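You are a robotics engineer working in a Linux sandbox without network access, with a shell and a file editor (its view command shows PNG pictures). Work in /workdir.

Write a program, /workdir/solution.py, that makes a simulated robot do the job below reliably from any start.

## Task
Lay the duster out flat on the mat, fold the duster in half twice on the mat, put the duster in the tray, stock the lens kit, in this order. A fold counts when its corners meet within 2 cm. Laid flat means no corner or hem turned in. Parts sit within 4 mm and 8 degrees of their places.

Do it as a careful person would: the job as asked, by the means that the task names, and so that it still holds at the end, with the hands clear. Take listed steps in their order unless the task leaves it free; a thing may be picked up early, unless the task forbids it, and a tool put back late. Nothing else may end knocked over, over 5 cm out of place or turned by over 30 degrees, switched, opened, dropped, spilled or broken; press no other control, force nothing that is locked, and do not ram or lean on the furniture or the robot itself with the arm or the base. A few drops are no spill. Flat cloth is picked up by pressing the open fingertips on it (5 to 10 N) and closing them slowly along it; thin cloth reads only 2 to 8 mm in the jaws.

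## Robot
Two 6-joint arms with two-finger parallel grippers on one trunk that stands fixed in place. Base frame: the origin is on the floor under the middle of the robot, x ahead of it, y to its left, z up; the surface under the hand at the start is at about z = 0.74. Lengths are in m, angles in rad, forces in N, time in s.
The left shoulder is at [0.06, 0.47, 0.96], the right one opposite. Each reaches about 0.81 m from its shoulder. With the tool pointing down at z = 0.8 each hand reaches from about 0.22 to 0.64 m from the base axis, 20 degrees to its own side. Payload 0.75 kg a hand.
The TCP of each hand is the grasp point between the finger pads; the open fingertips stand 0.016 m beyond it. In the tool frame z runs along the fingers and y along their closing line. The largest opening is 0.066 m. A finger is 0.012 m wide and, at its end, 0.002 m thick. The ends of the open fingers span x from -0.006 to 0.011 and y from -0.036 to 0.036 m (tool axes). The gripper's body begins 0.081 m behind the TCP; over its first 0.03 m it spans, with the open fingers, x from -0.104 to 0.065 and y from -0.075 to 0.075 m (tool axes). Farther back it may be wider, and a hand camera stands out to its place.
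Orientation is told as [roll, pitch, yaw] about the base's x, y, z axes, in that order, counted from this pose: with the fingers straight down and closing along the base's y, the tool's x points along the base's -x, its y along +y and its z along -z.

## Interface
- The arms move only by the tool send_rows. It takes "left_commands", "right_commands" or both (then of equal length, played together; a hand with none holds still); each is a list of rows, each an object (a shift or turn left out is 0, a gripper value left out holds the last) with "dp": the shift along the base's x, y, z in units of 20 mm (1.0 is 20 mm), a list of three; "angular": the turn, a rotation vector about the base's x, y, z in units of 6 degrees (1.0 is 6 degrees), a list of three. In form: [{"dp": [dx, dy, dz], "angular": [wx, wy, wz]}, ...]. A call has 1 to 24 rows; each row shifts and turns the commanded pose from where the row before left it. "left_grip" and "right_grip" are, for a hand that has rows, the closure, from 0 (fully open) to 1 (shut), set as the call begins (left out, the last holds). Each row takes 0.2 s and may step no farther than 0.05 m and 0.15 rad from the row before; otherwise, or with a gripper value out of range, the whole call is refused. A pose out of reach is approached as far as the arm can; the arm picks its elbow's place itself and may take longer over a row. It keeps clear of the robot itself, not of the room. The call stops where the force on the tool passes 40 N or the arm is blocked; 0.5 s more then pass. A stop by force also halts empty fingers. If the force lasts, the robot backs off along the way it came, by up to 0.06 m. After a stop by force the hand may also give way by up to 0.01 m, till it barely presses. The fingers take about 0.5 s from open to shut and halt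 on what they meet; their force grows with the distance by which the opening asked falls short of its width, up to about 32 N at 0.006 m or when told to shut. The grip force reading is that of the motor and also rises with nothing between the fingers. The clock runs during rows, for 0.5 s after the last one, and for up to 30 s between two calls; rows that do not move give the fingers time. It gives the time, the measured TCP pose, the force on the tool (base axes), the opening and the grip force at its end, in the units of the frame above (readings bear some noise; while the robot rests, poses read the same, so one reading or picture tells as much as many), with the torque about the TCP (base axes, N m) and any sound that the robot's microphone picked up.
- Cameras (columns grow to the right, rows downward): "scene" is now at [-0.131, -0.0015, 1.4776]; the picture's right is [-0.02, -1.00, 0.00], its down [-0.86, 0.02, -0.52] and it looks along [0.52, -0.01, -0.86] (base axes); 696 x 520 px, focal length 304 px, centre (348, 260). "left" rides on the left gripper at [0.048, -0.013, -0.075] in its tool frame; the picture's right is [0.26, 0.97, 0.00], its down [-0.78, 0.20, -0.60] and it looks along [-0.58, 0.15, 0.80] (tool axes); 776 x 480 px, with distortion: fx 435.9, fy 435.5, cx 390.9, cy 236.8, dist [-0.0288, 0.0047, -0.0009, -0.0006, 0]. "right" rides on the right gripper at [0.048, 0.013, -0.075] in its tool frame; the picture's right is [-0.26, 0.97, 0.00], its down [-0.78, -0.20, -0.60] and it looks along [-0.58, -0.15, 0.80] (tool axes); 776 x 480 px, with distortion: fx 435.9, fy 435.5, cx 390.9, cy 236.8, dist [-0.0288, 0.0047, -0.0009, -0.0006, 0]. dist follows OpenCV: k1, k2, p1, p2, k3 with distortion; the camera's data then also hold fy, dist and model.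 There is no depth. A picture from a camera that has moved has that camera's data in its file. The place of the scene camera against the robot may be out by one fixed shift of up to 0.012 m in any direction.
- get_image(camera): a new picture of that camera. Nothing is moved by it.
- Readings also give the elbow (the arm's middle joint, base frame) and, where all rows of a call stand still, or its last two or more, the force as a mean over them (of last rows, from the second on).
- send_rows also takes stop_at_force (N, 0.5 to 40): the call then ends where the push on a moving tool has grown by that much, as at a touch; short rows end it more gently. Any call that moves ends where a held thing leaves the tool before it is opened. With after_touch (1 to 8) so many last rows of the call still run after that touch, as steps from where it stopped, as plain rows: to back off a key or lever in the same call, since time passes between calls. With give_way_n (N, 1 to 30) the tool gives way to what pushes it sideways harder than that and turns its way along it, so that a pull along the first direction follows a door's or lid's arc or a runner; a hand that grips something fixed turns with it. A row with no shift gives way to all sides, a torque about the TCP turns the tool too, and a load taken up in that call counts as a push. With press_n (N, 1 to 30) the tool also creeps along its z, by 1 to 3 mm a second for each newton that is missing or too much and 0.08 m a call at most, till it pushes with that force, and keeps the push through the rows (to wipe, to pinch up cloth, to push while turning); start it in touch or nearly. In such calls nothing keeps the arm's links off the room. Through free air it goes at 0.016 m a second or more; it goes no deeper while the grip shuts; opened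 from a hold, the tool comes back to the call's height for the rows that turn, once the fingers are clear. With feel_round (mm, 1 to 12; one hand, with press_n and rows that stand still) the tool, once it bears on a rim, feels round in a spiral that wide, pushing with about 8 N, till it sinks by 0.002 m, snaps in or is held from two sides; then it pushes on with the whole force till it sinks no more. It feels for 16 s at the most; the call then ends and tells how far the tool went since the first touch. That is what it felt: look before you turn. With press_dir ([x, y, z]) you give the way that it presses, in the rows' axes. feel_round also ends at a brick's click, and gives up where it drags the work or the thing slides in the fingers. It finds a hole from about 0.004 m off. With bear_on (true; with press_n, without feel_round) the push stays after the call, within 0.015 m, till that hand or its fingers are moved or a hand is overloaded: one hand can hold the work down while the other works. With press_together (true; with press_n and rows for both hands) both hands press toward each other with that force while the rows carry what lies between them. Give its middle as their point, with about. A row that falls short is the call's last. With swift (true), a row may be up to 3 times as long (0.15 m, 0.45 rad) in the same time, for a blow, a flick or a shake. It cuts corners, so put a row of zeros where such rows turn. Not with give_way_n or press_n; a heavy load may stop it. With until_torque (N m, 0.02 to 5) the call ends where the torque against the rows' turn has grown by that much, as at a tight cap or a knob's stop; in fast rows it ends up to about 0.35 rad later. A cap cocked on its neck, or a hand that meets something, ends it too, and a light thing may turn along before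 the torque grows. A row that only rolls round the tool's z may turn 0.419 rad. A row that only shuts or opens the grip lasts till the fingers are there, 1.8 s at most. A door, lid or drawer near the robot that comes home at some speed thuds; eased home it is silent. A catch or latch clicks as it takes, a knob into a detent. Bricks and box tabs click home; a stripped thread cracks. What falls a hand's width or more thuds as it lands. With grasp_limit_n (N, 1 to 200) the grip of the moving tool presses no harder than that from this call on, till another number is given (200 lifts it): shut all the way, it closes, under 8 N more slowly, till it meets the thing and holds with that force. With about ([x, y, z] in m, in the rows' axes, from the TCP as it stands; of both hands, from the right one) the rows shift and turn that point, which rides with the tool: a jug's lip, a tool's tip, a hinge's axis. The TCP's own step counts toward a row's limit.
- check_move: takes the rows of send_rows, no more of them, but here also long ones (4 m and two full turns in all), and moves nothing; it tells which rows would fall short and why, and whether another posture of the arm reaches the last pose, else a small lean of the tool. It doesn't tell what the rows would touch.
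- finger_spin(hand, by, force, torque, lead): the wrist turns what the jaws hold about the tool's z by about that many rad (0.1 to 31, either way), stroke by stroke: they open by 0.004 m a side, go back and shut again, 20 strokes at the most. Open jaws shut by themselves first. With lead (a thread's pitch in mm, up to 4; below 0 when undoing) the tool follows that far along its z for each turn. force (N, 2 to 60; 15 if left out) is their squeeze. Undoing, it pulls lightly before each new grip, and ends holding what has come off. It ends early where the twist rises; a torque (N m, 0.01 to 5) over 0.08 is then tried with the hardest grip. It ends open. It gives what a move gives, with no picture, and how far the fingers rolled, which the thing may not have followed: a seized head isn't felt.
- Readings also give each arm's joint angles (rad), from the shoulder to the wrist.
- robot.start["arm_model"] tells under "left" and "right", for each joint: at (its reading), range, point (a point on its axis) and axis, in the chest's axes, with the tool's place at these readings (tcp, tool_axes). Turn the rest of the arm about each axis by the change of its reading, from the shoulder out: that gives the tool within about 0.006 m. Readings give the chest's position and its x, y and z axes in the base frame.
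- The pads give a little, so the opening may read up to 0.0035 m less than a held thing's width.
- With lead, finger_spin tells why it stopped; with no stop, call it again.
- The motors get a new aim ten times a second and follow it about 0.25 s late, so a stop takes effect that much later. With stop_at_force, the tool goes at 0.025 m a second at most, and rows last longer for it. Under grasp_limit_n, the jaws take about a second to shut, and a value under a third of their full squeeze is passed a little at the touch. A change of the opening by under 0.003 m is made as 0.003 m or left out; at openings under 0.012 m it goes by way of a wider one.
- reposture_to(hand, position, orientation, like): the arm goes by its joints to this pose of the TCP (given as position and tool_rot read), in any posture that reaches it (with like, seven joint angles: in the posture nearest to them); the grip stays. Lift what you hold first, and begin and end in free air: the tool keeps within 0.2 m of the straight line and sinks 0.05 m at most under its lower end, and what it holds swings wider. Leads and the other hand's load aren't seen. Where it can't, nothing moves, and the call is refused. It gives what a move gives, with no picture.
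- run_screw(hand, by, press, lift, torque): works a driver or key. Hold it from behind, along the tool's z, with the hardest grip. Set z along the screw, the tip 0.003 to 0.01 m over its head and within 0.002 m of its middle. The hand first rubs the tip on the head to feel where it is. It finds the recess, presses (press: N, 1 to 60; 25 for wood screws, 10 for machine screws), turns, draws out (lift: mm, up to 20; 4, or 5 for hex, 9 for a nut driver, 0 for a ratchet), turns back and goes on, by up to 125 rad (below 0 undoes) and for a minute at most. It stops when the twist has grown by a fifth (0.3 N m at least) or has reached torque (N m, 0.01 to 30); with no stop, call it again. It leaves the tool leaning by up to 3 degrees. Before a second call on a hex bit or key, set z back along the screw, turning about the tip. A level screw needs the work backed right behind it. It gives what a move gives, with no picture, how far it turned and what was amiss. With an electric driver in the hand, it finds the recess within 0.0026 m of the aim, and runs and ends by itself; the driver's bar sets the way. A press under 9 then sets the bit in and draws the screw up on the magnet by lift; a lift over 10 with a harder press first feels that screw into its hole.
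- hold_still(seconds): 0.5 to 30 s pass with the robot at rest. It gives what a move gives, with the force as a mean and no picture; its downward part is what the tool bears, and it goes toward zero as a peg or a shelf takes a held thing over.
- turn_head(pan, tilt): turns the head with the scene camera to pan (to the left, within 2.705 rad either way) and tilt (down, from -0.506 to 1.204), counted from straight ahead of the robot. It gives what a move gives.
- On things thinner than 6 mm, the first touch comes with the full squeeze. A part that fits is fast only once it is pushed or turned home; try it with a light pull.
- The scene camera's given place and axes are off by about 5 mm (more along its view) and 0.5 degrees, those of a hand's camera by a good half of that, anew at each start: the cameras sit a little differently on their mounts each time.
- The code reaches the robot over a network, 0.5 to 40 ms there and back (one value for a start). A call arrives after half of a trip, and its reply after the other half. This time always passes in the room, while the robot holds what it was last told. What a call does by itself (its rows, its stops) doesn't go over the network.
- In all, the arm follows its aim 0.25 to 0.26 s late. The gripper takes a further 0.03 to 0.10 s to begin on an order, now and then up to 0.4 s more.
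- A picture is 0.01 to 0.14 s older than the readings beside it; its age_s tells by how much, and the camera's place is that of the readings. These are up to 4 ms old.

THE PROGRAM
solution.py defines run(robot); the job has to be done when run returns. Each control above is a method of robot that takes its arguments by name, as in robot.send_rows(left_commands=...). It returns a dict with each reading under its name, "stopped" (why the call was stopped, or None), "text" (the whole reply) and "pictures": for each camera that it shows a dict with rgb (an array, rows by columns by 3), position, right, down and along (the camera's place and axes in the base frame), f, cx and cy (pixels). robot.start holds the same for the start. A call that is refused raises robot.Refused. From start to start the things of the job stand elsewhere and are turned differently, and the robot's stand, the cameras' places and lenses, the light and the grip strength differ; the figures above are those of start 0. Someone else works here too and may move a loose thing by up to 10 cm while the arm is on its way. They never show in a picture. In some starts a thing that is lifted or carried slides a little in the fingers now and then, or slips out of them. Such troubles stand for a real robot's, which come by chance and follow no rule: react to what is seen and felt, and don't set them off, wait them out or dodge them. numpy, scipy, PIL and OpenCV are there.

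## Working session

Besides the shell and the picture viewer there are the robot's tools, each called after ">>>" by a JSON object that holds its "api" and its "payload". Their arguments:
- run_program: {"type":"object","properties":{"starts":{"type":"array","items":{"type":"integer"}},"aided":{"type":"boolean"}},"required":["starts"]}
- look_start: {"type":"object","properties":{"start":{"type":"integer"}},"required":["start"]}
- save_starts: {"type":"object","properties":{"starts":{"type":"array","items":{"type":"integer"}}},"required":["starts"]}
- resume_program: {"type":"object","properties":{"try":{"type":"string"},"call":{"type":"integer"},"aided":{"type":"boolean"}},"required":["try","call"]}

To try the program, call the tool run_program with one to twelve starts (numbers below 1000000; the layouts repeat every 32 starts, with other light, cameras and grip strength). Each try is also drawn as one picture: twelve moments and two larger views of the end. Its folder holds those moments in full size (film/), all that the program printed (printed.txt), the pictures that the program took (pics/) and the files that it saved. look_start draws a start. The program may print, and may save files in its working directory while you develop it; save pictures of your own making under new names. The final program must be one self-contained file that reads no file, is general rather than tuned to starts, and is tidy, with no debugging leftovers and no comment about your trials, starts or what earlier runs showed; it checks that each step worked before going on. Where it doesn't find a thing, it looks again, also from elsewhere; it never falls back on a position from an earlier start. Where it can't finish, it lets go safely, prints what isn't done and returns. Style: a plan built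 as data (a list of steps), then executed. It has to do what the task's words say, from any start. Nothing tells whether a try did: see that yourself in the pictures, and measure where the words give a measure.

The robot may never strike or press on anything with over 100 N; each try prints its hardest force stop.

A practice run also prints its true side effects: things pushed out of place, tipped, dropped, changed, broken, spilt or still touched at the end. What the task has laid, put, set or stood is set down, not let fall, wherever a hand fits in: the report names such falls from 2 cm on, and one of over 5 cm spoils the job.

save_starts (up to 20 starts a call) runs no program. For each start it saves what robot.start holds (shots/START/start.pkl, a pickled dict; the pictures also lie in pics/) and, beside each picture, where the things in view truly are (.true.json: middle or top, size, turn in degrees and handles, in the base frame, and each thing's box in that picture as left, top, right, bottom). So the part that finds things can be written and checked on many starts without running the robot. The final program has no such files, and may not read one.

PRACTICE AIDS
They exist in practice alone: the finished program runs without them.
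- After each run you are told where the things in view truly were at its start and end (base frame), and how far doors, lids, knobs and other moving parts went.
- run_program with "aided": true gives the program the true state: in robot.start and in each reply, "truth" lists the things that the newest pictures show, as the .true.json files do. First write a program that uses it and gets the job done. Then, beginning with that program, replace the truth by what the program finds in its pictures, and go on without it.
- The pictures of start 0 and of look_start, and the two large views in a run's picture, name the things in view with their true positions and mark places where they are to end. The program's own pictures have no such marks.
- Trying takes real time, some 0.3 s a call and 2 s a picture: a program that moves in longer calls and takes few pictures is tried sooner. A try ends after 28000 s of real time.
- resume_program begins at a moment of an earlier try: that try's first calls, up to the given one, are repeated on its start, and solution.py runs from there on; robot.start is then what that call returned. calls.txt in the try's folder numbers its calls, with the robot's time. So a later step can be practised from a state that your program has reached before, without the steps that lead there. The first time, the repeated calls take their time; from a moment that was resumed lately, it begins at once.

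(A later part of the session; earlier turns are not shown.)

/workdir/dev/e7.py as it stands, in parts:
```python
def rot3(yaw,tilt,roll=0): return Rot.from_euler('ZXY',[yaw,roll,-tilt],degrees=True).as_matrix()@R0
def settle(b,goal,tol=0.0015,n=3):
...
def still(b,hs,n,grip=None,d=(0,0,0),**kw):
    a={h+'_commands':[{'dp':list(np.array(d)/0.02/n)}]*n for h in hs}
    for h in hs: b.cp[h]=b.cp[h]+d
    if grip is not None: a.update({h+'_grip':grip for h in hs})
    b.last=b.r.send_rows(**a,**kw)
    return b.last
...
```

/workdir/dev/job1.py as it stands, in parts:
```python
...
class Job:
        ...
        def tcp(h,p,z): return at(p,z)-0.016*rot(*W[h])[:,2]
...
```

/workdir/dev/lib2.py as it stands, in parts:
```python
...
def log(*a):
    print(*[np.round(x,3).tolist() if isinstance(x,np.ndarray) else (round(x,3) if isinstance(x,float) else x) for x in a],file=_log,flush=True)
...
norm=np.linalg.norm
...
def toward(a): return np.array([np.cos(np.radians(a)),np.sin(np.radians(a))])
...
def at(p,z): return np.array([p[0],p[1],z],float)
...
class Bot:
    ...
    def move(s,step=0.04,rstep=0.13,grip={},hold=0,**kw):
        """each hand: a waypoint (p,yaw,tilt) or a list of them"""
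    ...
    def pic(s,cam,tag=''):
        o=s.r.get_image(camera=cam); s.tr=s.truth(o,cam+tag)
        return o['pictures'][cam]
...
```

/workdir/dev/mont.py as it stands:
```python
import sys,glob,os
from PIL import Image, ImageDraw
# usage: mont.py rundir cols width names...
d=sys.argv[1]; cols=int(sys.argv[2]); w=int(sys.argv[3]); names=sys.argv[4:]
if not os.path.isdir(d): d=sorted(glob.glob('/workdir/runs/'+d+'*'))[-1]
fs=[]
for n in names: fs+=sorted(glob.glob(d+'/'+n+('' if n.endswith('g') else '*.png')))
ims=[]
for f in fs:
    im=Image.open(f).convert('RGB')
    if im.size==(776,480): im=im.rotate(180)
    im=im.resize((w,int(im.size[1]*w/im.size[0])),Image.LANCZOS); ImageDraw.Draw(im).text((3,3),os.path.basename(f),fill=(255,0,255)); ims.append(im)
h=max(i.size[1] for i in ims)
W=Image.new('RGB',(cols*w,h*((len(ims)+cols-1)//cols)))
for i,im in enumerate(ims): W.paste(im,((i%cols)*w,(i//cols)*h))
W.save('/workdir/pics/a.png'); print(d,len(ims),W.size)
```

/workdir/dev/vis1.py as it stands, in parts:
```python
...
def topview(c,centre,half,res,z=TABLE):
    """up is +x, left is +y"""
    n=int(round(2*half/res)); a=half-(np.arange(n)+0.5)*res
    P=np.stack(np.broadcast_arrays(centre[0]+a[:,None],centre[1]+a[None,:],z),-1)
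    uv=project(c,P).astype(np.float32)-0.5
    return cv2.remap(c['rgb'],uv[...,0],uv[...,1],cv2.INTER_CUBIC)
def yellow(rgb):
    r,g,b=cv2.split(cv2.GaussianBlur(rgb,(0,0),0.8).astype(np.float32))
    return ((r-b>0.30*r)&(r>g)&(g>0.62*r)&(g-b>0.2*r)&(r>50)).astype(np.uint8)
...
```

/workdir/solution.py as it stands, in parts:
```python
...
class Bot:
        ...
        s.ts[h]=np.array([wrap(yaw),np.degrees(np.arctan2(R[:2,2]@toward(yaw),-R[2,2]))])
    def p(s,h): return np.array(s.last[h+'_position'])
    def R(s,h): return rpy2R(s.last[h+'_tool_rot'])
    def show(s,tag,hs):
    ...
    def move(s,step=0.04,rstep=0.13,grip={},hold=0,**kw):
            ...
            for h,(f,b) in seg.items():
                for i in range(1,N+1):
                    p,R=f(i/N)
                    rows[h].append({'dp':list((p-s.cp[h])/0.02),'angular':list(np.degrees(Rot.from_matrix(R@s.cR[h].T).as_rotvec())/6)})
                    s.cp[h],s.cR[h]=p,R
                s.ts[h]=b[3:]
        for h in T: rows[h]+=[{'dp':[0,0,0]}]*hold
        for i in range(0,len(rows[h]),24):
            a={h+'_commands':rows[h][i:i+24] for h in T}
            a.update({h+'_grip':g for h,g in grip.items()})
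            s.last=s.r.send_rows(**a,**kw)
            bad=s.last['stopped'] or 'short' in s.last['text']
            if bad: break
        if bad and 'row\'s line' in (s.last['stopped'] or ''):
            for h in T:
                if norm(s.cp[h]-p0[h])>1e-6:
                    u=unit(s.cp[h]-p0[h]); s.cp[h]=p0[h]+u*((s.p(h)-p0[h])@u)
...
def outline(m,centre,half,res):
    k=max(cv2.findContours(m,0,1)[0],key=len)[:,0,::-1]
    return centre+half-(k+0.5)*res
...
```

```bash
cd /workdir; python3 - <<'E'
s=open('dev/e7.py').read()
open('dev/lib3.py','w').write(s[:s.index('D=[]')])
E
cat > dev/e8.py <<'E'
def corner(b,h,p,d,name):
    c=b.pic(h); v=topview(c,p,0.06,0.0005); m=cv2.morphologyEx(yellow(v),cv2.MORPH_OPEN,np.ones((5,5)))
    P=p+0.06-(np.argwhere(m)+0.5)*0.0005; P=P[norm(P-p,axis=1)<0.055]
    q=P[np.argmax(P@d)]
    cv2.drawMarker(v,tuple(int(x) for x in ((p+0.06-q)/0.0005)[::-1]),(255,0,255),0,10,2)
    cv2.imwrite(name,cv2.resize(v[...,::-1],None,fx=2,fy=2)); return q
def st(b,h,tag): L=b.last; log('  ',tag,L['time'],b.p(h),L[h+'_contact_force'],'w',L[h+'_width'],L[h+'_grip_force'],L['stopped'])
def run(robot):
    b=Bot(robot); h='left'; q=np.array([0.273,0.204]); d=toward(135); yaw=-90; tilt=0
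    P=dict(press_n=6,press_dir=[0,0,-1])
    for n,(roll,op) in enumerate([(0,0.035),(3,0.035),(-3,0.035),(3,0.055),(-3,0.055),(0,0.025)]):
        log('=== test',n,roll,op)
        R=rot3(yaw,tilt,roll); tcp=lambda p,z: at(p,z)-0.016*R[:,2]
        b.move(**{h:[(at(b.cp[h],max(b.cp[h][2],0.80)),),(tcp(q+[0.01,0],0.775),yaw,tilt)]},grip={h:0})
        q=corner(b,h,q,d,f't{n}a.png'); log('corner',q)
        p=q+[0.007+op/2,-0.012]
        still(b,[h],1,grip=1-op/0.066)
        settle(b,{h:(tcp(p,0.750),R)}); st(b,h,'hover')
        still(b,[h],5,**P); st(b,h,'press')
        cv2.imwrite(f't{n}b.png',b.pic(h)['rgb'][...,::-1])
        still(b,[h],2,grip=1,**P); st(b,h,'shut')
        still(b,[h],3,d=(0,0,0.06)); st(b,h,'lift')
        cv2.imwrite(f't{n}c.png',b.pic(h)['rgb'][...,::-1])
        settle(b,{h:(tcp(p,0.750),R)},tol=0.003)
        still(b,[h],5,**P); st(b,h,'press')
        still(b,[h],2,grip=1-(op+0.004)/0.066,**P); st(b,h,'open')
        still(b,[h],3,d=(0,0,0.04))
    b.move(**{h:[(at(b.cp[h],max(b.cp[h][2],0.80)),),(tcp(q+[0.01,0],0.775),yaw,tilt)]},grip={h:0})
    q=corner(b,h,q,d,f't9a.png')
def run(robot,run=run):
    try: run(robot)
    except Exception:
        import traceback; log(traceback.format_exc()); print('EXC')
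E
cat dev/lib2.py dev/lib3.py dev/vis1.py dev/job1.py dev/e8.py > solution.py
```

```text
(no output)
```

>>> {"api": "resume_program", "payload": {"try": "010_start0", "call": 60}}

```text
start 0: the program ran to its end; ended at 170 s after 97 calls; force stops 2, the hardest at 47 N; side effects: none; picture: runs/013_start0/film.png
truly, at the start (base frame, m): duster middle [0.465, 0.035, 0.756], its own corners [[0.46, 0.122, 0.741], [0.512, 0.048, 0.754], [0.449, -0.105, 0.743], [0.418, 0.025, 0.745]], 19% lying open; mat top [0.463, 0.089, 0.741], turned -90.0 degrees; tray top [0.403, -0.236, 0.744], turned -90.0 degrees; lens spray bottle middle [0.498, -0.416, 0.788], turned -163.0 degrees; lens brush middle [0.546, -0.381, 0.79], turned -57.0 degrees; air blower middle [0.737, -0.421, 0.79], turned 53.0 degrees; swab tube middle [0.309, -0.417, 0.78], turned 154.0 degrees; tray middle [0.435, -0.236, 0.752], turned -90.0 degrees
truly, at the end (base frame, m): duster middle [0.401, 0.073, 0.747], its own corners [[0.316, 0.196, 0.741], [0.267, -0.056, 0.749], [0.575, -0.051, 0.749], [0.445, 0.217, 0.751]], 70% lying open; mat top [0.463, 0.089, 0.741], turned -90.0 degrees; tray top [0.403, -0.236, 0.744], turned -90.0 degrees; lens spray bottle middle [0.498, -0.416, 0.788], turned -163.0 degrees; lens brush middle [0.546, -0.381, 0.79], turned -57.0 degrees; air blower middle [0.737, -0.421, 0.79], turned 53.0 degrees; swab tube middle [0.309, -0.417, 0.78], turned 154.0 degrees; thumb nut middle [0.348, 0.434, 0.747], turned -90.0 degrees; thumb nut middle [0.423, 0.434, 0.747], turned -90.0 degrees; thumb nut middle [0.383, 0.499, 0.747], turned -90.0 degrees; tray middle [0.435, -0.236, 0.752], turned -90.0 degrees; supply module middle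 [0.473, 0.544, 0.761], turned -95.0 degrees; screw terminal middle [0.323, 0.584, 0.756], turned -90.0 degrees; screw terminal middle [0.323, 0.616, 0.756], turned -90.0 degrees; backup battery middle [0.573, 0.544, 0.761], turned -86.0 degrees
```

```bash
cd /workdir; python3 dev/mont.py 013_start0 6 300 't?[abc].png'; grep -v "duster\|^move" runs/013_start0/log.txt | cut -c1-200
```

```text
/workdir/runs/013_start0 19 (1800, 1200)
=== test 0 0 0.035
corner [0.274, 0.202]
   hover 78.3 [0.298, 0.191, 0.766] [-0.5, 1.5, 1.0] w 0.035 0.0 None
   press 79.8 [0.3, 0.189, 0.759] [-2.7, 6.3, 13.0] w 0.035 0.9 None
   shut 82.0 [0.297, 0.187, 0.759] [-5.7, 4.7, 12.3] w 0.0 24.8 None
   lift 83.1 [0.296, 0.189, 0.802] [0.8, 0.0, -1.3] w 0.0 25.0 stopped in row 3 (left hand): the held thing left the tool; the commanded pose is now the measured one
   press 86.3 [0.299, 0.191, 0.759] [-3.0, 2.9, 15.1] w 0.0 25.1 None
   open 87.4 [0.305, 0.193, 0.76] [2.3, -1.2, 5.6] w 0.039 0.1 None
=== test 1 3 0.035
corner [0.266, 0.204]
   hover 92.0 [0.291, 0.192, 0.766] [-1.9, 1.8, 0.9] w 0.035 0.1 None
   press 93.5 [0.292, 0.192, 0.76] [-4.2, 6.6, 14.0] w 0.035 0.9 None
   shut 94.7 [0.288, 0.189, 0.759] [-2.1, 1.0, 4.1] w 0.0 22.6 None
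   lift 95.8 [0.288, 0.192, 0.81] [0.2, -0.6, -1.2] w 0.0 22.4 None
   press 99.0 [0.291, 0.193, 0.759] [-3.4, 3.3, 15.6] w 0.0 22.7 None
   open 100.1 [0.302, 0.194, 0.761] [5.0, -1.2, 6.2] w 0.038 0.1 None
=== test 2 -3 0.035
corner [0.263, 0.204]
   hover 105.8 [0.28, 0.19, 0.761] [-0.9, 1.4, -0.1] w 0.033 0.0 None
   press 107.3 [0.28, 0.189, 0.76] [-4.8, 4.0, 11.4] w 0.035 0.0 None
   shut 109.2 [0.284, 0.188, 0.759] [-2.0, 1.7, 7.5] w 0.001 31.9 None
   lift 110.3 [0.281, 0.191, 0.811] [-0.3, -0.6, -1.6] w 0.001 32.4 None
   press 114.3 [0.285, 0.195, 0.759] [-3.7, 4.3, 12.1] w 0.001 32.4 None
   open 115.5 [0.28, 0.19, 0.761] [-3.6, 0.4, 7.5] w 0.039 0.1 None
=== test 3 3 0.055
     stopped in row 3 (left hand): the force on the tool passed its limit at 47 N (the readings
corner [0.268, 0.198]
   hover 121.1 [0.303, 0.186, 0.766] [-1.2, 1.6, 1.3] w 0.054 0.1 None
   press 122.7 [0.304, 0.186, 0.761] [-3.0, 4.3, 13.9] w 0.055 1.4 None
   shut 128.4 [0.302, 0.185, 0.759] [-2.8, 2.8, 8.5] w 0.003 7.2 None
   lift 129.5 [0.302, 0.188, 0.81] [-0.6, 0.2, -1.8] w 0.003 6.9 None
   press 132.7 [0.302, 0.187, 0.759] [-3.1, 4.6, 14.0] w 0.003 7.3 None
   open 134.0 [0.311, 0.187, 0.76] [3.4, -0.7, 9.3] w 0.059 0.1 None
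=== test 4 -3 0.055
corner [0.311, 0.204]
   hover 139.2 [0.349, 0.191, 0.765] [0.0, -0.6, 0.8] w 0.055 0.1 None
   press 140.8 [0.35, 0.191, 0.76] [-3.9, 4.9, 14.9] w 0.054 0.1 None
   shut 146.5 [0.353, 0.191, 0.759] [0.4, -0.6, 6.5] w 0.005 4.1 None
   lift 147.6 [0.346, 0.196, 0.805] [0.1, 0.9, -2.4] w 0.001 32.2 None
   press 151.3 [0.34, 0.194, 0.76] [-1.8, 1.1, 10.5] w 0.001 31.2 None
   open 152.7 [0.335, 0.192, 0.761] [-5.2, -1.1, 8.9] w 0.058 0.0 None
=== test 5 0 0.025
corner [0.292, 0.204]
   hover 158.0 [0.312, 0.191, 0.766] [-1.5, 1.2, 2.2] w 0.025 0.2 None
   press 159.5 [0.314, 0.19, 0.759] [-2.9, 5.9, 14.3] w 0.025 1.3 None
   shut 161.7 [0.311, 0.189, 0.759] [-5.0, 5.9, 11.8] w 0.0 25.7 None
   lift 162.8 [0.31, 0.192, 0.807] [-1.2, 0.1, -1.7] w 0.0 24.7 None
   press 166.0 [0.312, 0.192, 0.759] [-4.5, 2.7, 13.7] w 0.0 25.2 None
   open 167.1 [0.318, 0.191, 0.76] [3.2, -1.0, 7.9] w 0.029 0.1 None
     stopped in row 3 (left hand): the force on the tool passed its limit at 40 N (the readings
```

View /workdir/pics/a.png

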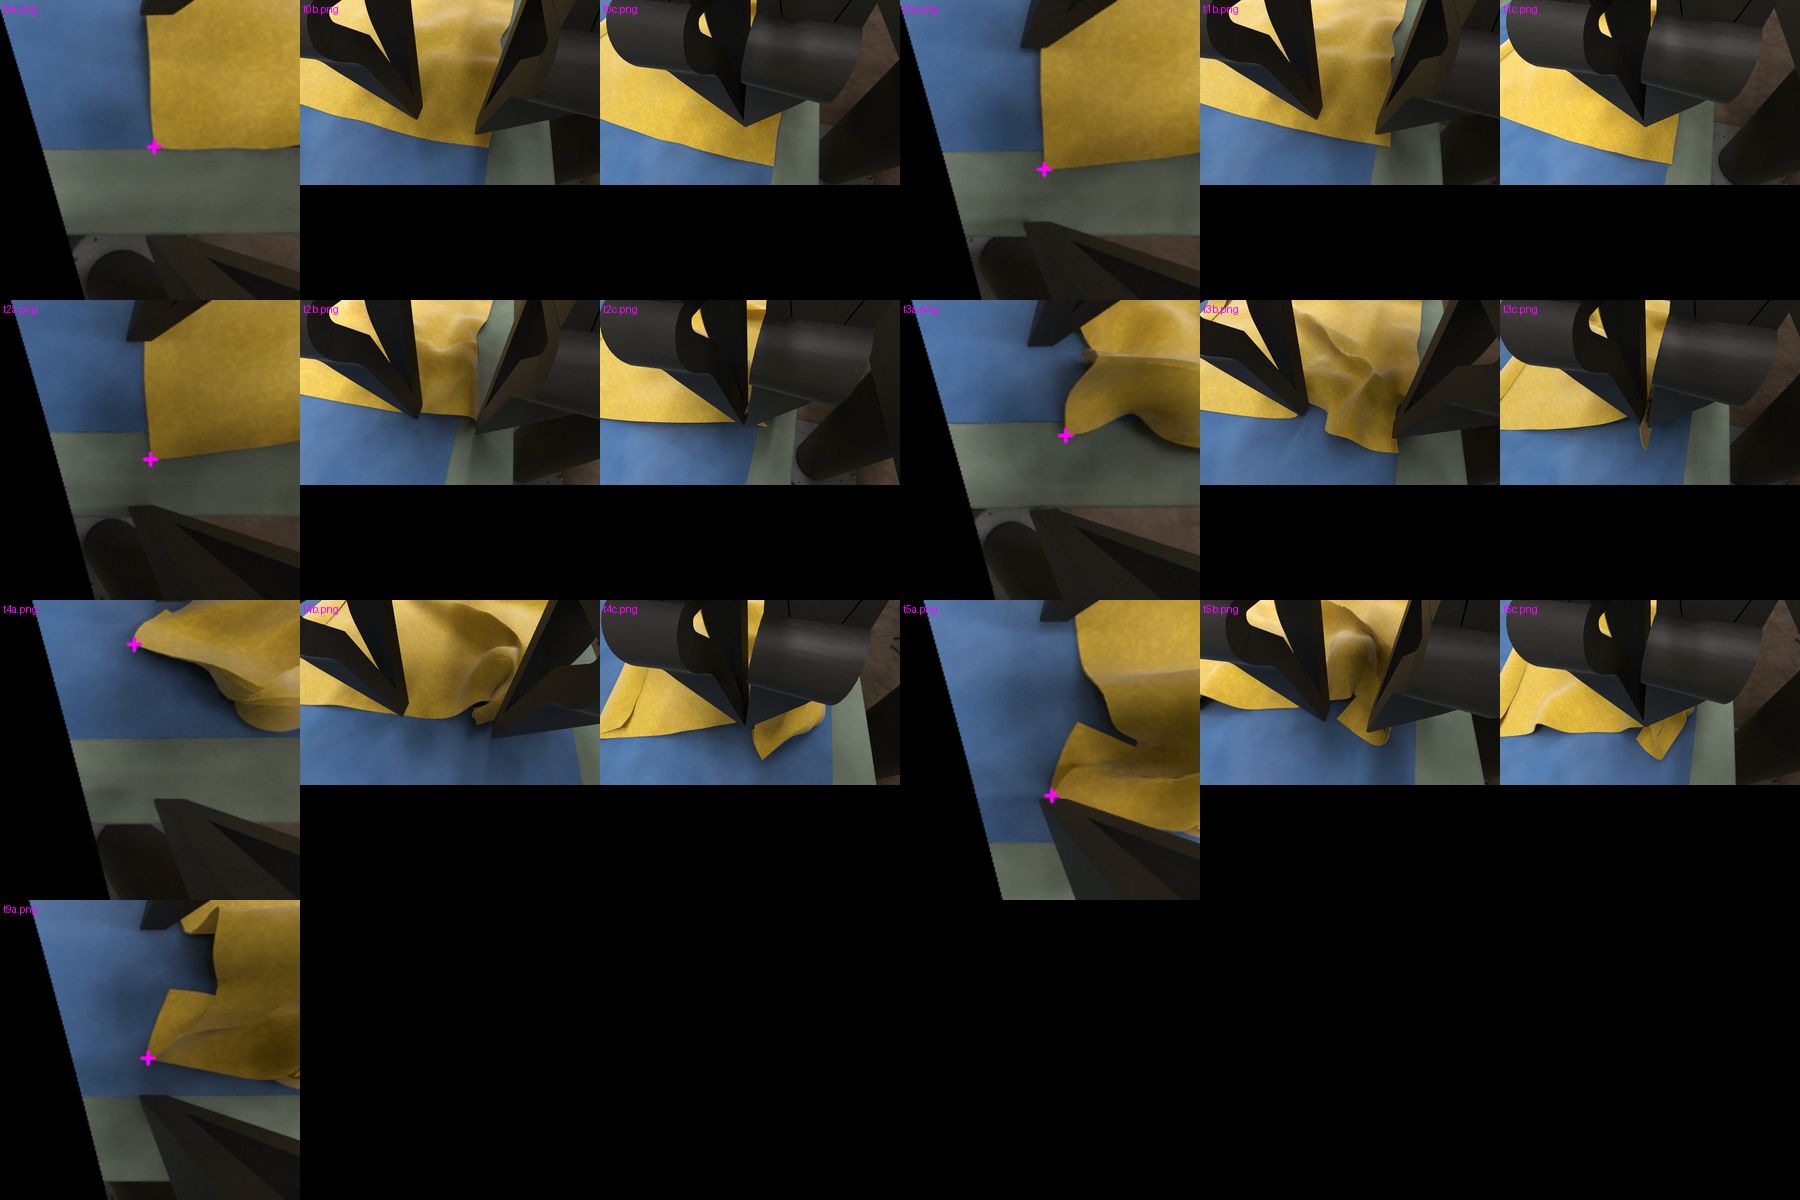

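```bash
mkdir -p /workdir/src; cd /workdir; cat > src/10_geometry.py <<'E'
"""Spread the duster, fold it twice, lay it in the tray and stock the lens kit.

Lengths are in metres, angles in degrees, places in the base frame.  A hand's
pose is (x, y, z, yaw, tilt): the fingers lean by tilt towards the heading yaw,
and close at right angles to that heading.
"""
from dataclasses import dataclass

import cv2
import numpy as np
from numpy.linalg import norm
from scipy.optimize import least_squares
from scipy.spatial.transform import Rotation

HANDS = ("left", "right")
SHOULDER = {"left": np.array([0.06, 0.47, 0.96]), "right": np.array([0.06, -0.47, 0.96])}
UPPER_ARM, FOREARM, WRIST_TO_TCP = 0.3059, 0.3, 0.2
FINGERTIP, FULL_OPENING = 0.016, 0.066
PARKED = {"left": (0.25, 0.42, 1.05, -10, 10), "right": (0.25, -0.33, 1.05, 30, 10)}
UP = np.array([0.0, 0.0, 1.0])
FINGERS_DOWN = np.diag([-1.0, 1.0, -1.0])

TABLE = 0.741
MAT_HALF = np.array([0.19, 0.20])


class Failed(Exception):
    """A step could not be done."""


# ---------------------------------------------------------------- geometry

def unit(v):
    return np.asarray(v, float) / norm(v)


def heading(v):
    return np.degrees(np.arctan2(v[1], v[0]))


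def towards(angle):
    return np.array([np.cos(np.radians(angle)), np.sin(np.radians(angle))])


def wrap(angle):
    return (angle + 180) % 360 - 180


def at(p, z):
    return np.array([p[0], p[1], z], float)


def bearing(hand, p):
    return heading(np.asarray(p)[:2] - SHOULDER[hand][:2])


def turn(rotvec):
    return Rotation.from_rotvec(rotvec).as_matrix()


def turn_between(a, b):
    return Rotation.from_matrix(b @ a.T).as_rotvec()


def tool_axes(yaw, tilt):
    return Rotation.from_euler("ZY", [yaw, -tilt], degrees=True).as_matrix() @ FINGERS_DOWN


def tips_at(p, z, yaw, tilt):
    """The pose whose fingertips are over p with their lowest edge at height z."""
    tips = at(p, z + 0.006 * abs(np.sin(np.radians(tilt))))
    return np.r_[tips - FINGERTIP * tool_axes(yaw, tilt)[:, 2], yaw, tilt]


def posture(hand, p, axes):
    """Joint angles (rad) for a pose, and the tool's twist per radian of each joint."""
    shoulder, along = SHOULDER[hand], axes[:, 2]
    wrist = p - WRIST_TO_TCP * along
    span = wrist - shoulder
    length = np.clip(norm(span), 0.05, UPPER_ARM + FOREARM - 1e-4)
    outward = unit(at(span, 0))
    sideways = np.cross(UP, outward)
    lean = np.arctan2(span @ outward, span[2]) - np.arccos(
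        (UPPER_ARM ** 2 + length ** 2 - FOREARM ** 2) / (2 * UPPER_ARM * length))
    bend = np.arccos((length ** 2 - UPPER_ARM ** 2 - FOREARM ** 2) / (2 * UPPER_ARM * FOREARM))
    elbow = shoulder + UPPER_ARM * (outward * np.sin(lean) + UP * np.cos(lean))
    forearm = outward * np.sin(lean + bend) + UP * np.cos(lean + bend)
    hinge = unit(np.cross(forearm, along) + 1e-9)
    angles = np.array([
        np.arctan2(span[1], span[0]), lean, bend,
        np.arctan2(sideways @ along, np.cross(sideways, forearm) @ along),
        np.arccos(np.clip(forearm @ along, -1, 1)),
        np.arctan2(np.cross(hinge, axes[:, 1]) @ along, hinge @ axes[:, 1])])
    about = np.array([UP, sideways, sideways, forearm, hinge, along])
    levers = p - np.array([shoulder, shoulder, elbow, wrist, wrist, wrist])
    return angles, np.c_[about, np.cross(about, levers)].T


def reachable(hand, pose):
    """Whether a pose keeps clear of joint limits, full stretch and a straight wrist."""
    angles, _ = posture(hand, np.asarray(pose[:3], float), tool_axes(*pose[3:]))
    return bool(np.all(angles > [-1.7, -1.5, 0.4, -1.5, 0.22, -2.85])
                and np.all(angles < [1.7, 1.37, 2.45, 1.5, 2.05, 2.85]))


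def within_reach(hand, pose):
    """The pose with the nearest tilt at which it is reachable, or None."""
    tilt = pose[4]
    for other in sorted(np.r_[tilt, -20:81:2], key=lambda t: abs(t - tilt)):
        if reachable(hand, (*pose[:4], other)):
            return np.r_[pose[:4], other]
    return None
E
cat > src/20_pictures.py <<'E'


# ---------------------------------------------------------------- pictures

@dataclass
class View:
    """A picture with its camera; the columns of axes are right, down and along."""
    rgb: np.ndarray
    position: np.ndarray
    axes: np.ndarray
    lens: np.ndarray
    distortion: np.ndarray

    @classmethod
    def of(cls, picture):
        lens = [[picture["f"], 0, picture["cx"] - 0.5],
                [0, picture.get("fy", picture["f"]), picture["cy"] - 0.5], [0, 0, 1]]
        return cls(np.ascontiguousarray(picture["rgb"]), np.array(picture["position"], float),
                   np.column_stack([picture["right"], picture["down"], picture["along"]]),
                   np.array(lens, float), np.array(picture.get("dist", np.zeros(5)), float))

    def moved(self, twist, pivot):
        rotation = turn(twist[:3])
        return View(self.rgb, pivot + twist[3:] + rotation @ (self.position - pivot),
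                    rotation @ self.axes, self.lens, self.distortion)

    def project(self, points):
        local = (np.asarray(points, float) - self.position) @ self.axes
        depth = np.maximum(local[..., 2], 1e-4)
        x, y = local[..., 0] / depth, local[..., 1] / depth
        k1, k2, p1, p2, k3 = self.distortion
        r2 = np.minimum(x * x + y * y, 3)
        gain = 1 + r2 * (k1 + r2 * (k2 + r2 * k3))
        x, y = (x * gain + 2 * p1 * x * y + p2 * (r2 + 2 * x * x),
                y * gain + 2 * p2 * x * y + p1 * (r2 + 2 * y * y))
        return np.stack([x, y], -1) * self.lens.diagonal()[:2] + self.lens[:2, 2]

    def rays(self, pixels):
        pixels = np.asarray(pixels, float)
        flat = cv2.undistortPoints(pixels.reshape(-1, 1, 2), self.lens, self.distortion)
        return flat.reshape(pixels.shape) @ self.axes[:, :2].T + self.axes[:, 2]

    def on_plane(self, pixels, z=TABLE):
        rays = self.rays(pixels)
        return self.position + rays * (z - self.position[2]) / rays[..., 2:]

    def from_above(self, centre, half, cell, z=TABLE):
        """The plane at height z round centre, as a map with +x up and +y to the left."""
        steps = half - (np.arange(round(2 * half / cell)) + 0.5) * cell
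        grid = np.stack(np.broadcast_arrays(centre[0] + steps[:, None], centre[1] + steps, z), -1)
        pixels = np.clip(self.project(grid), -1e4, 1e4).astype(np.float32)
        return Map(cv2.remap(self.rgb, pixels[..., 0], pixels[..., 1], cv2.INTER_CUBIC),
                   np.asarray(centre[:2]) + half - cell / 2, cell)


@dataclass
class Map:
    rgb: np.ndarray
    origin: np.ndarray
    cell: float

    def places(self, pixels):
        return self.origin - np.asarray(pixels)[..., ::-1] * self.cell

    def pixels(self, places):
        return ((self.origin - np.asarray(places)[..., :2]) / self.cell)[..., ::-1]


def channels(rgb):
    return cv2.split(cv2.GaussianBlur(rgb, (0, 0), 0.8).astype(np.float32) + 1)


def grown(mask, size):
    return cv2.dilate(mask.astype(np.uint8), np.ones((size, size))) > 0


def opened(mask, size):
    return cv2.morphologyEx(mask.astype(np.uint8), cv2.MORPH_OPEN, np.ones((size, size))) > 0


def largest(mask):
    count, labels, stats, _ = cv2.connectedComponentsWithStats(mask.astype(np.uint8))
    return labels == 1 + np.argmax(stats[1:, 4]) if count > 1 else mask


def pixels_of(mask):
    return np.argwhere(mask)[:, ::-1].astype(float)


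def duster_mask(rgb):
    r, g, b = channels(rgb)
    return (r - b > 0.30 * r) & (r > g) & (g > 0.62 * r) & (g - b > 0.2 * r) & (r > 50)


def mat_mask(rgb):
    r, g, b = channels(rgb)
    return largest(opened((b > 1.08 * g) & (b > 1.3 * r) & (b > 50), 3))


def mat_border(rgb):
    """Pixels where the mat meets the bare table."""
    r, g, b = channels(rgb)
    mat = mat_mask(rgb)
    bare = opened((g > 1.03 * b) & (g > 0.97 * r) & (g > 60), 5)
    border = mat & grown(~mat, 3) & grown(bare, 9) & ~grown(duster_mask(rgb), 17)
    pixels = pixels_of(border)
    return pixels[::max(1, len(pixels) // 150)]


def off_border(view, pixels, mat):
    """How far, in pixels, seen points are from the mat's outline."""
    points = view.on_plane(pixels)
    gap = np.max(np.abs(points[:, :2] - mat) - MAT_HALF, axis=1)
    sight = points - view.position
    return gap * view.lens[0, 0] * -sight[:, 2] / np.sum(sight ** 2, axis=1)
E
cat > src/30_arms.py <<'E'


# ---------------------------------------------------------------- the robot

class Rig:
    """Moves the arms and takes pictures, correcting both by what calibrate found."""

    def __init__(self, robot):
        self.robot, self.state = robot, robot.start
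        self.errors = {camera: np.zeros(9) for camera in ("scene", *HANDS)}

    def reading(self, hand):
        axes = Rotation.from_euler("xyz", self.state[hand + "_tool_rot"]).as_matrix() @ FINGERS_DOWN
        return np.array(self.state[hand + "_position"]), axes

    def corrected(self, hand, p, axes, sign=1):
        twist = sign * posture(hand, p, axes)[1] @ self.errors[hand][:6]
        return p + twist[3:], turn(twist[:3]) @ axes

    def tool(self, hand):
        return self.corrected(hand, *self.reading(hand))

    def tips(self, hand):
        p, axes = self.tool(hand)
        return p + FINGERTIP * axes[:, 2]

    def pose(self, hand):
        p, axes = self.tool(hand)
        yaw = wrap(heading(axes[:, 1]) - 90)
        return np.r_[p, yaw, np.degrees(np.arctan2(axes[:2, 2] @ towards(yaw), -axes[2, 2]))]

    def width(self, hand):
        return self.state[hand + "_width"]

    def force(self, hand):
        return np.array(self.state[hand + "_contact_force"])

    def shot(self, camera):
        """An uncorrected view, and a function that corrects it for given errors."""
        view = View.of(self.robot.get_image(camera=camera)["pictures"][camera])
        if camera == "scene":
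            return view, lambda errors: view.moved(errors[:6], view.position)
        p, axes = self.reading(camera)
        twists = posture(camera, p, axes)[1]
        return view, lambda errors: view.moved(
            twists @ errors[:6] + np.r_[0, 0, 0, axes @ errors[6:]], p)

    def look(self, camera):
        return self.shot(camera)[1](self.errors[camera])

    def send(self, rows, grip=None, **options):
        """Play rows of (shift, turn) for each hand; grip gives openings. True if all were played."""
        for hand, opening in (grip or {}).items():
            options[hand + "_grip"] = 1 - opening / FULL_OPENING
        for first in range(0, max(map(len, rows.values())), 24):
            commands = {hand + "_commands": [{"dp": list(shift / 0.02), "angular": list(np.degrees(spin) / 6)}
                                             for shift, spin in steps[first:first + 24]]
                        for hand, steps in rows.items()}
            self.state = self.robot.send_rows(**commands, **options)
            show(self, rows)  #D
            if self.state["stopped"] or "short by" in self.state["text"]:
                return False
        return True

    def shift(self, shifts, step=0.02, rows=1, **options):
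        rows = max(rows, *(int(np.ceil(norm(shift) / step)) for shift in shifts.values()))
        return self.send({hand: [(np.asarray(shift, float) / rows, np.zeros(3))] * rows
                          for hand, shift in shifts.items()}, **options)

    def stay(self, hands, rows=1, **options):
        return self.shift({hand: np.zeros(3) for hand in hands}, rows=rows, **options)

    def move(self, paths, step=0.04, **options):
        """Take each hand through its poses (one, or as many as the other's), tilting it where reach needs that."""
        paths = {hand: np.vstack([self.pose(hand), path]) for hand, path in paths.items()}
        dense = {hand: [] for hand in paths}
        for leg in range(1, max(map(len, paths.values()))):
            count = 1 + int(max(max(norm(change[:3]) / step, norm(change[3:]) / 6)
                                for change in (path[leg] - path[leg - 1] for path in paths.values())))
            for hand, path in paths.items():
                for pose in np.linspace(path[leg - 1], path[leg], count + 1)[1:]:
                    fitted = within_reach(hand, pose)
                    dense[hand].append(pose if fitted is None else fitted)
        rows = {}
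        for hand, poses in dense.items():
            stations = [self.reading(hand)] + [self.corrected(hand, pose[:3], tool_axes(*pose[3:]), -1) for pose in poses]
            rows[hand] = [(b[0] - a[0], turn_between(a[1], b[1])) for a, b in zip(stations, stations[1:])]
        split = {hand: [] for hand in rows}
        for together in zip(*rows.values()):
            parts = 1 + int(max(max(norm(shift) / 0.049, norm(spin) / 0.145) for shift, spin in together))
            for hand, (shift, spin) in zip(rows, together):
                split[hand] += [(shift / parts, spin / parts)] * parts
        return self.send(split, **options)

    def settle(self, poses, within=0.0015, **options):
        """Repeat a short move till the soft joints have really got there."""
        for _ in range(4):
            misses = [self.pose(hand) - pose for hand, pose in poses.items()]
            if all(norm(miss[:3]) < within and norm(miss[3:]) < 500 * within for miss in misses):
                break
            self.move(poses, step=0.02, **options)

    def rise(self, hands, z):
        self.shift({hand: UP * max(0.0, z - self.pose(hand)[2]) for hand in hands}, step=0.03)

    def park(self, hands=HANDS):
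        self.move({hand: [np.r_[self.pose(hand)[:2], max(self.pose(hand)[2], 0.93), self.pose(hand)[3:]],
                          PARKED[hand]] for hand in hands})

    def calibrate(self, shots, mat):
        """Fit the errors of joints and cameras, and the mat's place, to views of the mat's border."""
        joints = np.r_[np.radians([0.5, 0.5, 0.5, 2, 2, 3]), [0.002] * 3]
        spread = np.r_[np.radians([0.5] * 3), [0.01] * 6, joints, joints]
        cameras = ("scene", *HANDS)
        seen = [(cameras.index(camera), correct, mat_border(view.rgb)) for camera, view, correct in shots]

        def misfit(x):
            errors = (x[2:] * spread).reshape(3, 9)
            return np.concatenate([off_border(correct(errors[i]), pixels, mat + x[:2] / 100) * 0.2
                                   for i, correct, pixels in seen if len(pixels) > 20] + [x[2:] * 0.5])

        x = least_squares(misfit, np.zeros(29), loss="soft_l1", f_scale=0.5).x
        self.errors = dict(zip(cameras, (x[2:] * spread).reshape(3, 9)))
        log("calibrated", mat + x[:2] / 100, [(c, np.degrees(e[:6]).round(1).tolist(), (e[6:] * 1000).round().tolist()) if c != "scene" else (np.degrees(e[:3]).round(1).tolist(), (e[3:6] * 1000).round().tolist()) for c, e in self.errors.items()], "rms px", np.sqrt(np.mean(misfit(x)[:-27] ** 2)) * 5, [len(s[2]) for s in seen])  #D
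        return mat + x[:2] / 100


SURVEY = [
    {"left": (-0.08, 0.17, 0.97, -55, 0), "right": (-0.17, -0.24, 0.97, 50, 10)},
    {"left": (0.02, 0.20, 0.88, -115, 0), "right": (-0.13, -0.20, 0.88, 5, 20)},
    {"left": (0.0, 0.07, 0.88, 15, 10), "right": (-0.15, -0.22, 0.88, 95, 15)},
]


def survey(rig):
    """Find the mat, and calibrate the arms and cameras on it. Returns its centre."""
    rig.move({hand: PARKED[hand] for hand in HANDS}, grip=dict.fromkeys(HANDS, FULL_OPENING))
    for pan, tilt in [(0.22, 0.9), (0.0, 1.0), (0.45, 0.9)]:
        rig.state = rig.robot.turn_head(pan=pan, tilt=tilt)
        shots = [("scene", *rig.shot("scene"))]
        table = shots[0][1].from_above([0.5, 0.2], 0.45, 0.002)
        places = table.places(pixels_of(mat_mask(table.rgb)))
        if len(places) and np.all(np.abs(np.ptp(places, axis=0) - 2 * MAT_HALF) < 0.06):
            break
    else:
        raise Failed("the mat was not found")
    mat = (places.min(0) + places.max(0)) / 2
    for poses in SURVEY:
        rig.move({hand: np.add(pose, [*mat, 0, 0, 0]) for hand, pose in poses.items()})
        rig.stay(HANDS)
        shots += [(hand, *rig.shot(hand)) for hand in HANDS]
    return rig.calibrate(shots, mat)
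E
cat > src/05_dev.py <<'E'
import time, pickle, traceback
import numpy as np, cv2
_T0=time.time(); _log=open('log.txt','w'); _N=[0]; TRUTH={}; _calls=[0]
def _f(x):
    if isinstance(x,np.ndarray): return np.round(x,3).tolist()
    if isinstance(x,(float,np.floating)): return round(float(x),4)
    if isinstance(x,(list,tuple)): return [_f(y) for y in x]
    if isinstance(x,dict): return {k:_f(y) for k,y in x.items()}
    return x
def log(*a): print(*[_f(x) for x in a],file=_log,flush=True)
def show(rig,hands):
    L=rig.state
    log('  >',_calls[0],L['time'],*[f"{h[0]} {_f(rig.pose(h)[:3])} {rig.pose(h)[3:].round().astype(int).tolist()} F{L[h+'_contact_force']} w{L[h+'_width']}/{L[h+'_grip_force']}" for h in hands],(L['stopped'] or '')[:100],'SHORT '+L['text'][L['text'].find('short by')-90:][:160].replace('\n',' ') if 'short by' in L['text'] else '')
def save(name,rgb,marks=(),text='',scale=1):
    im=cv2.resize(np.ascontiguousarray(rgb),None,fx=scale,fy=scale,interpolation=cv2.INTER_CUBIC)
    for i,m in enumerate(marks):
        if np.abs(m).max()<1e4: cv2.drawMarker(im,tuple(int(round((v+0.5)*scale)) for v in m),[(255,0,255),(0,255,0),(255,0,0),(0,255,255)][i%4],0,9,1)
    if im.shape[:2]==(480,776): im=np.ascontiguousarray(im[::-1,::-1])
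    cv2.putText(im,text,(2,im.shape[0]-6),0,0.5,(255,255,255))
    _N[0]+=1; cv2.imwrite(f'{name}_{_N[0]:03d}.png',im[...,::-1]); log('  pic',f'{name}_{_N[0]:03d}',text,'rt',round(time.time()-_T0))
def dump(name,obj): pickle.dump(obj,open(f'{name}_{_N[0]:03d}.pkl','wb'))
class Spy:
    def __init__(s,r): s._r=r; s.start=r.start; s.Refused=r.Refused; s._t(r.start)
    def _t(s,o):
        for t in o.get('truth') or []: TRUTH[t['name']+('2' if t['name']=='tray' and 'top' in t else '')]=t
    def __getattr__(s,k):
        def f(**kw):
            _calls[0]+=1; o=getattr(s._r,k)(**kw); s._t(o); return o
        return f
def dev(fn):
    def run(robot):
        try: fn(Spy(robot))
        except Exception: log(traceback.format_exc()); print('EXC')
    return run
E
cat > build.sh <<'E'
#!/bin/bash
# usage: build.sh [extra files] : development build
cd /workdir; cat src/05_dev.py src/[1-9]*.py "$@" > solution.py; echo; echo 'run = dev(run)' >> solution.py; python3 -m py_compile solution.py && echo built
E
chmod +x build.sh
cat > dev/x1.py <<'E'
def run(robot):
    rig=Rig(robot); mat=survey(rig); rig.park()
    P=dict(press_n=6,press_dir=[0,0,-1])
    def level(h,p,yaw,tilt):
        out=[]
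        for roll in (-5,10):
            rig.send({h:[(np.zeros(3),at(towards(yaw),0)*np.radians(roll)/2)]*2}); rig.stay([h],4,**P)
            out.append((np.degrees(np.arcsin(rig.tool(h)[1][2,1])),rig.tips(h)[2])); rig.shift({h:UP*0.025})
        (r1,z1),(r2,z2)=out
        log('LEVEL',h,(r1+r2)/2+np.degrees((z1-z2)/0.068),((z1+z2)/2-0.034*np.radians(r2-r1)/2-0.741)*1000)
    for h,p,yaw,tilt,seq in [('right',(0.325,0.075),60,15,[0.05,0.035,0.02,0.008,0]),('left',(0.45,0.13),-30,0,[0]),('left',(0.311,0.192),-90,0,[0.05,0.035,0.02,0.008,0])]:
        log('=== test',h,p)
        rig.move({h:[tips_at(p,0.85,yaw,tilt),tips_at(p,0.775,yaw,tilt)]},grip={h:0.066})
        rig.settle({h:tips_at(p,0.753,yaw,tilt)},0.003); level(h,p,yaw,tilt)
        rig.settle({h:tips_at(p,0.749,yaw,tilt)}); rig.stay([h],4,**P); save('t',rig.look(h).rgb)
        for w in seq:
            rig.stay([h],1,grip={h:w},**P); save('t',rig.look(h).rgb)
        rig.shift({h:UP*0.05}); save('t',rig.look(h).rgb)
        rig.stay([h],1,grip={h:0.066}); rig.park([h])
E
./build.sh dev/x1.py
cat > dev/m.py <<'E'
import sys,glob,os,re
from PIL import Image, ImageDraw
# m.py run cols width prefixes [first last] : montage in shooting order; cols=0 gives one row per start
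run,cols,w,pre=sys.argv[1],int(sys.argv[2]),int(sys.argv[3]),sys.argv[4].split(',')
lo,hi=(int(sys.argv[5]),int(sys.argv[6])) if len(sys.argv)>5 else (0,999)
ds=[d for r in run.split(',') for d in sorted(glob.glob('/workdir/runs/'+(r+'_*' if '_' not in r else r.replace('_','_start'))),key=lambda d:int(d.split('start')[1]))]
num=lambda f:int(f[-7:-4])
rows=[sorted([f for p in pre for f in glob.glob(f'{d}/{p}_[0-9][0-9][0-9].png') if lo<=num(f)<=hi],key=num) for d in ds]
if cols: rows=[r[i:i+cols] for r in rows for i in range(0,len(r),cols)]
rows=[r for r in rows if r]
def load(f):
    im=Image.open(f).convert('RGB'); im=im.resize((w,int(im.size[1]*w/im.size[0])),Image.LANCZOS)
    ImageDraw.Draw(im).text((3,2),f.split('start')[1].replace('/',' ')[:-4],fill=(255,0,255)); return im
ims=[[load(f) for f in r] for r in rows]; hs=[max(i.size[1] for i in r) for r in ims]
W=Image.new('RGB',(w*max(map(len,rows)),sum(hs)))
for y,r in enumerate(ims):
    for x,im in enumerate(r): W.paste(im,(x*w,sum(hs[:y])))
W.save('/workdir/pics/a.png'); print(W.size)
E
```

```text
built
```

>>> {"api": "resume_program", "payload": {"try": "010_start0", "call": 60}}

```text
start 0: the program ran to its end; ended at 182 s after 92 calls; force stops 0; side effects: none; picture: runs/014_start0/film.png
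truly, at the start (base frame, m): duster middle [0.465, 0.035, 0.756], its own corners [[0.46, 0.122, 0.741], [0.512, 0.048, 0.754], [0.449, -0.105, 0.743], [0.418, 0.025, 0.745]], 19% lying open; mat top [0.463, 0.089, 0.741], turned -90.0 degrees; tray top [0.403, -0.236, 0.744], turned -90.0 degrees; lens spray bottle middle [0.498, -0.416, 0.788], turned -163.0 degrees; lens brush middle [0.546, -0.381, 0.79], turned -57.0 degrees; air blower middle [0.737, -0.421, 0.79], turned 53.0 degrees; swab tube middle [0.309, -0.417, 0.78], turned 154.0 degrees; tray middle [0.435, -0.236, 0.752], turned -90.0 degrees
truly, at the end (base frame, m): duster middle [0.418, 0.07, 0.748], its own corners [[0.29, 0.218, 0.742], [0.267, -0.051, 0.749], [0.571, -0.053, 0.742], [0.507, 0.184, 0.753]], 70% lying open; mat top [0.463, 0.089, 0.741], turned -90.0 degrees; tray top [0.403, -0.236, 0.744], turned -90.0 degrees; lens spray bottle middle [0.498, -0.416, 0.788], turned -163.0 degrees; lens brush middle [0.546, -0.381, 0.79], turned -57.0 degrees; air blower middle [0.737, -0.421, 0.79], turned 53.0 degrees; swab tube middle [0.309, -0.417, 0.78], turned 154.0 degrees; thumb nut middle [0.348, 0.434, 0.747], turned -90.0 degrees; thumb nut middle [0.383, 0.499, 0.747], turned -90.0 degrees; screw terminal middle [0.323, 0.584, 0.756], turned -90.0 degrees; thumb nut middle [0.423, 0.434, 0.747], turned -90.0 degrees; screw terminal middle [0.323, 0.616, 0.756], turned -90.0 degrees; supply module middle [0.473, 0.544, 0.761], turned -95.0 degrees; tray middle [0.435, -0.236, 0.752], turned -90.0 degrees; clamp bar middle [0.538, 0.439, 0.744], turned 0.0 degrees
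```

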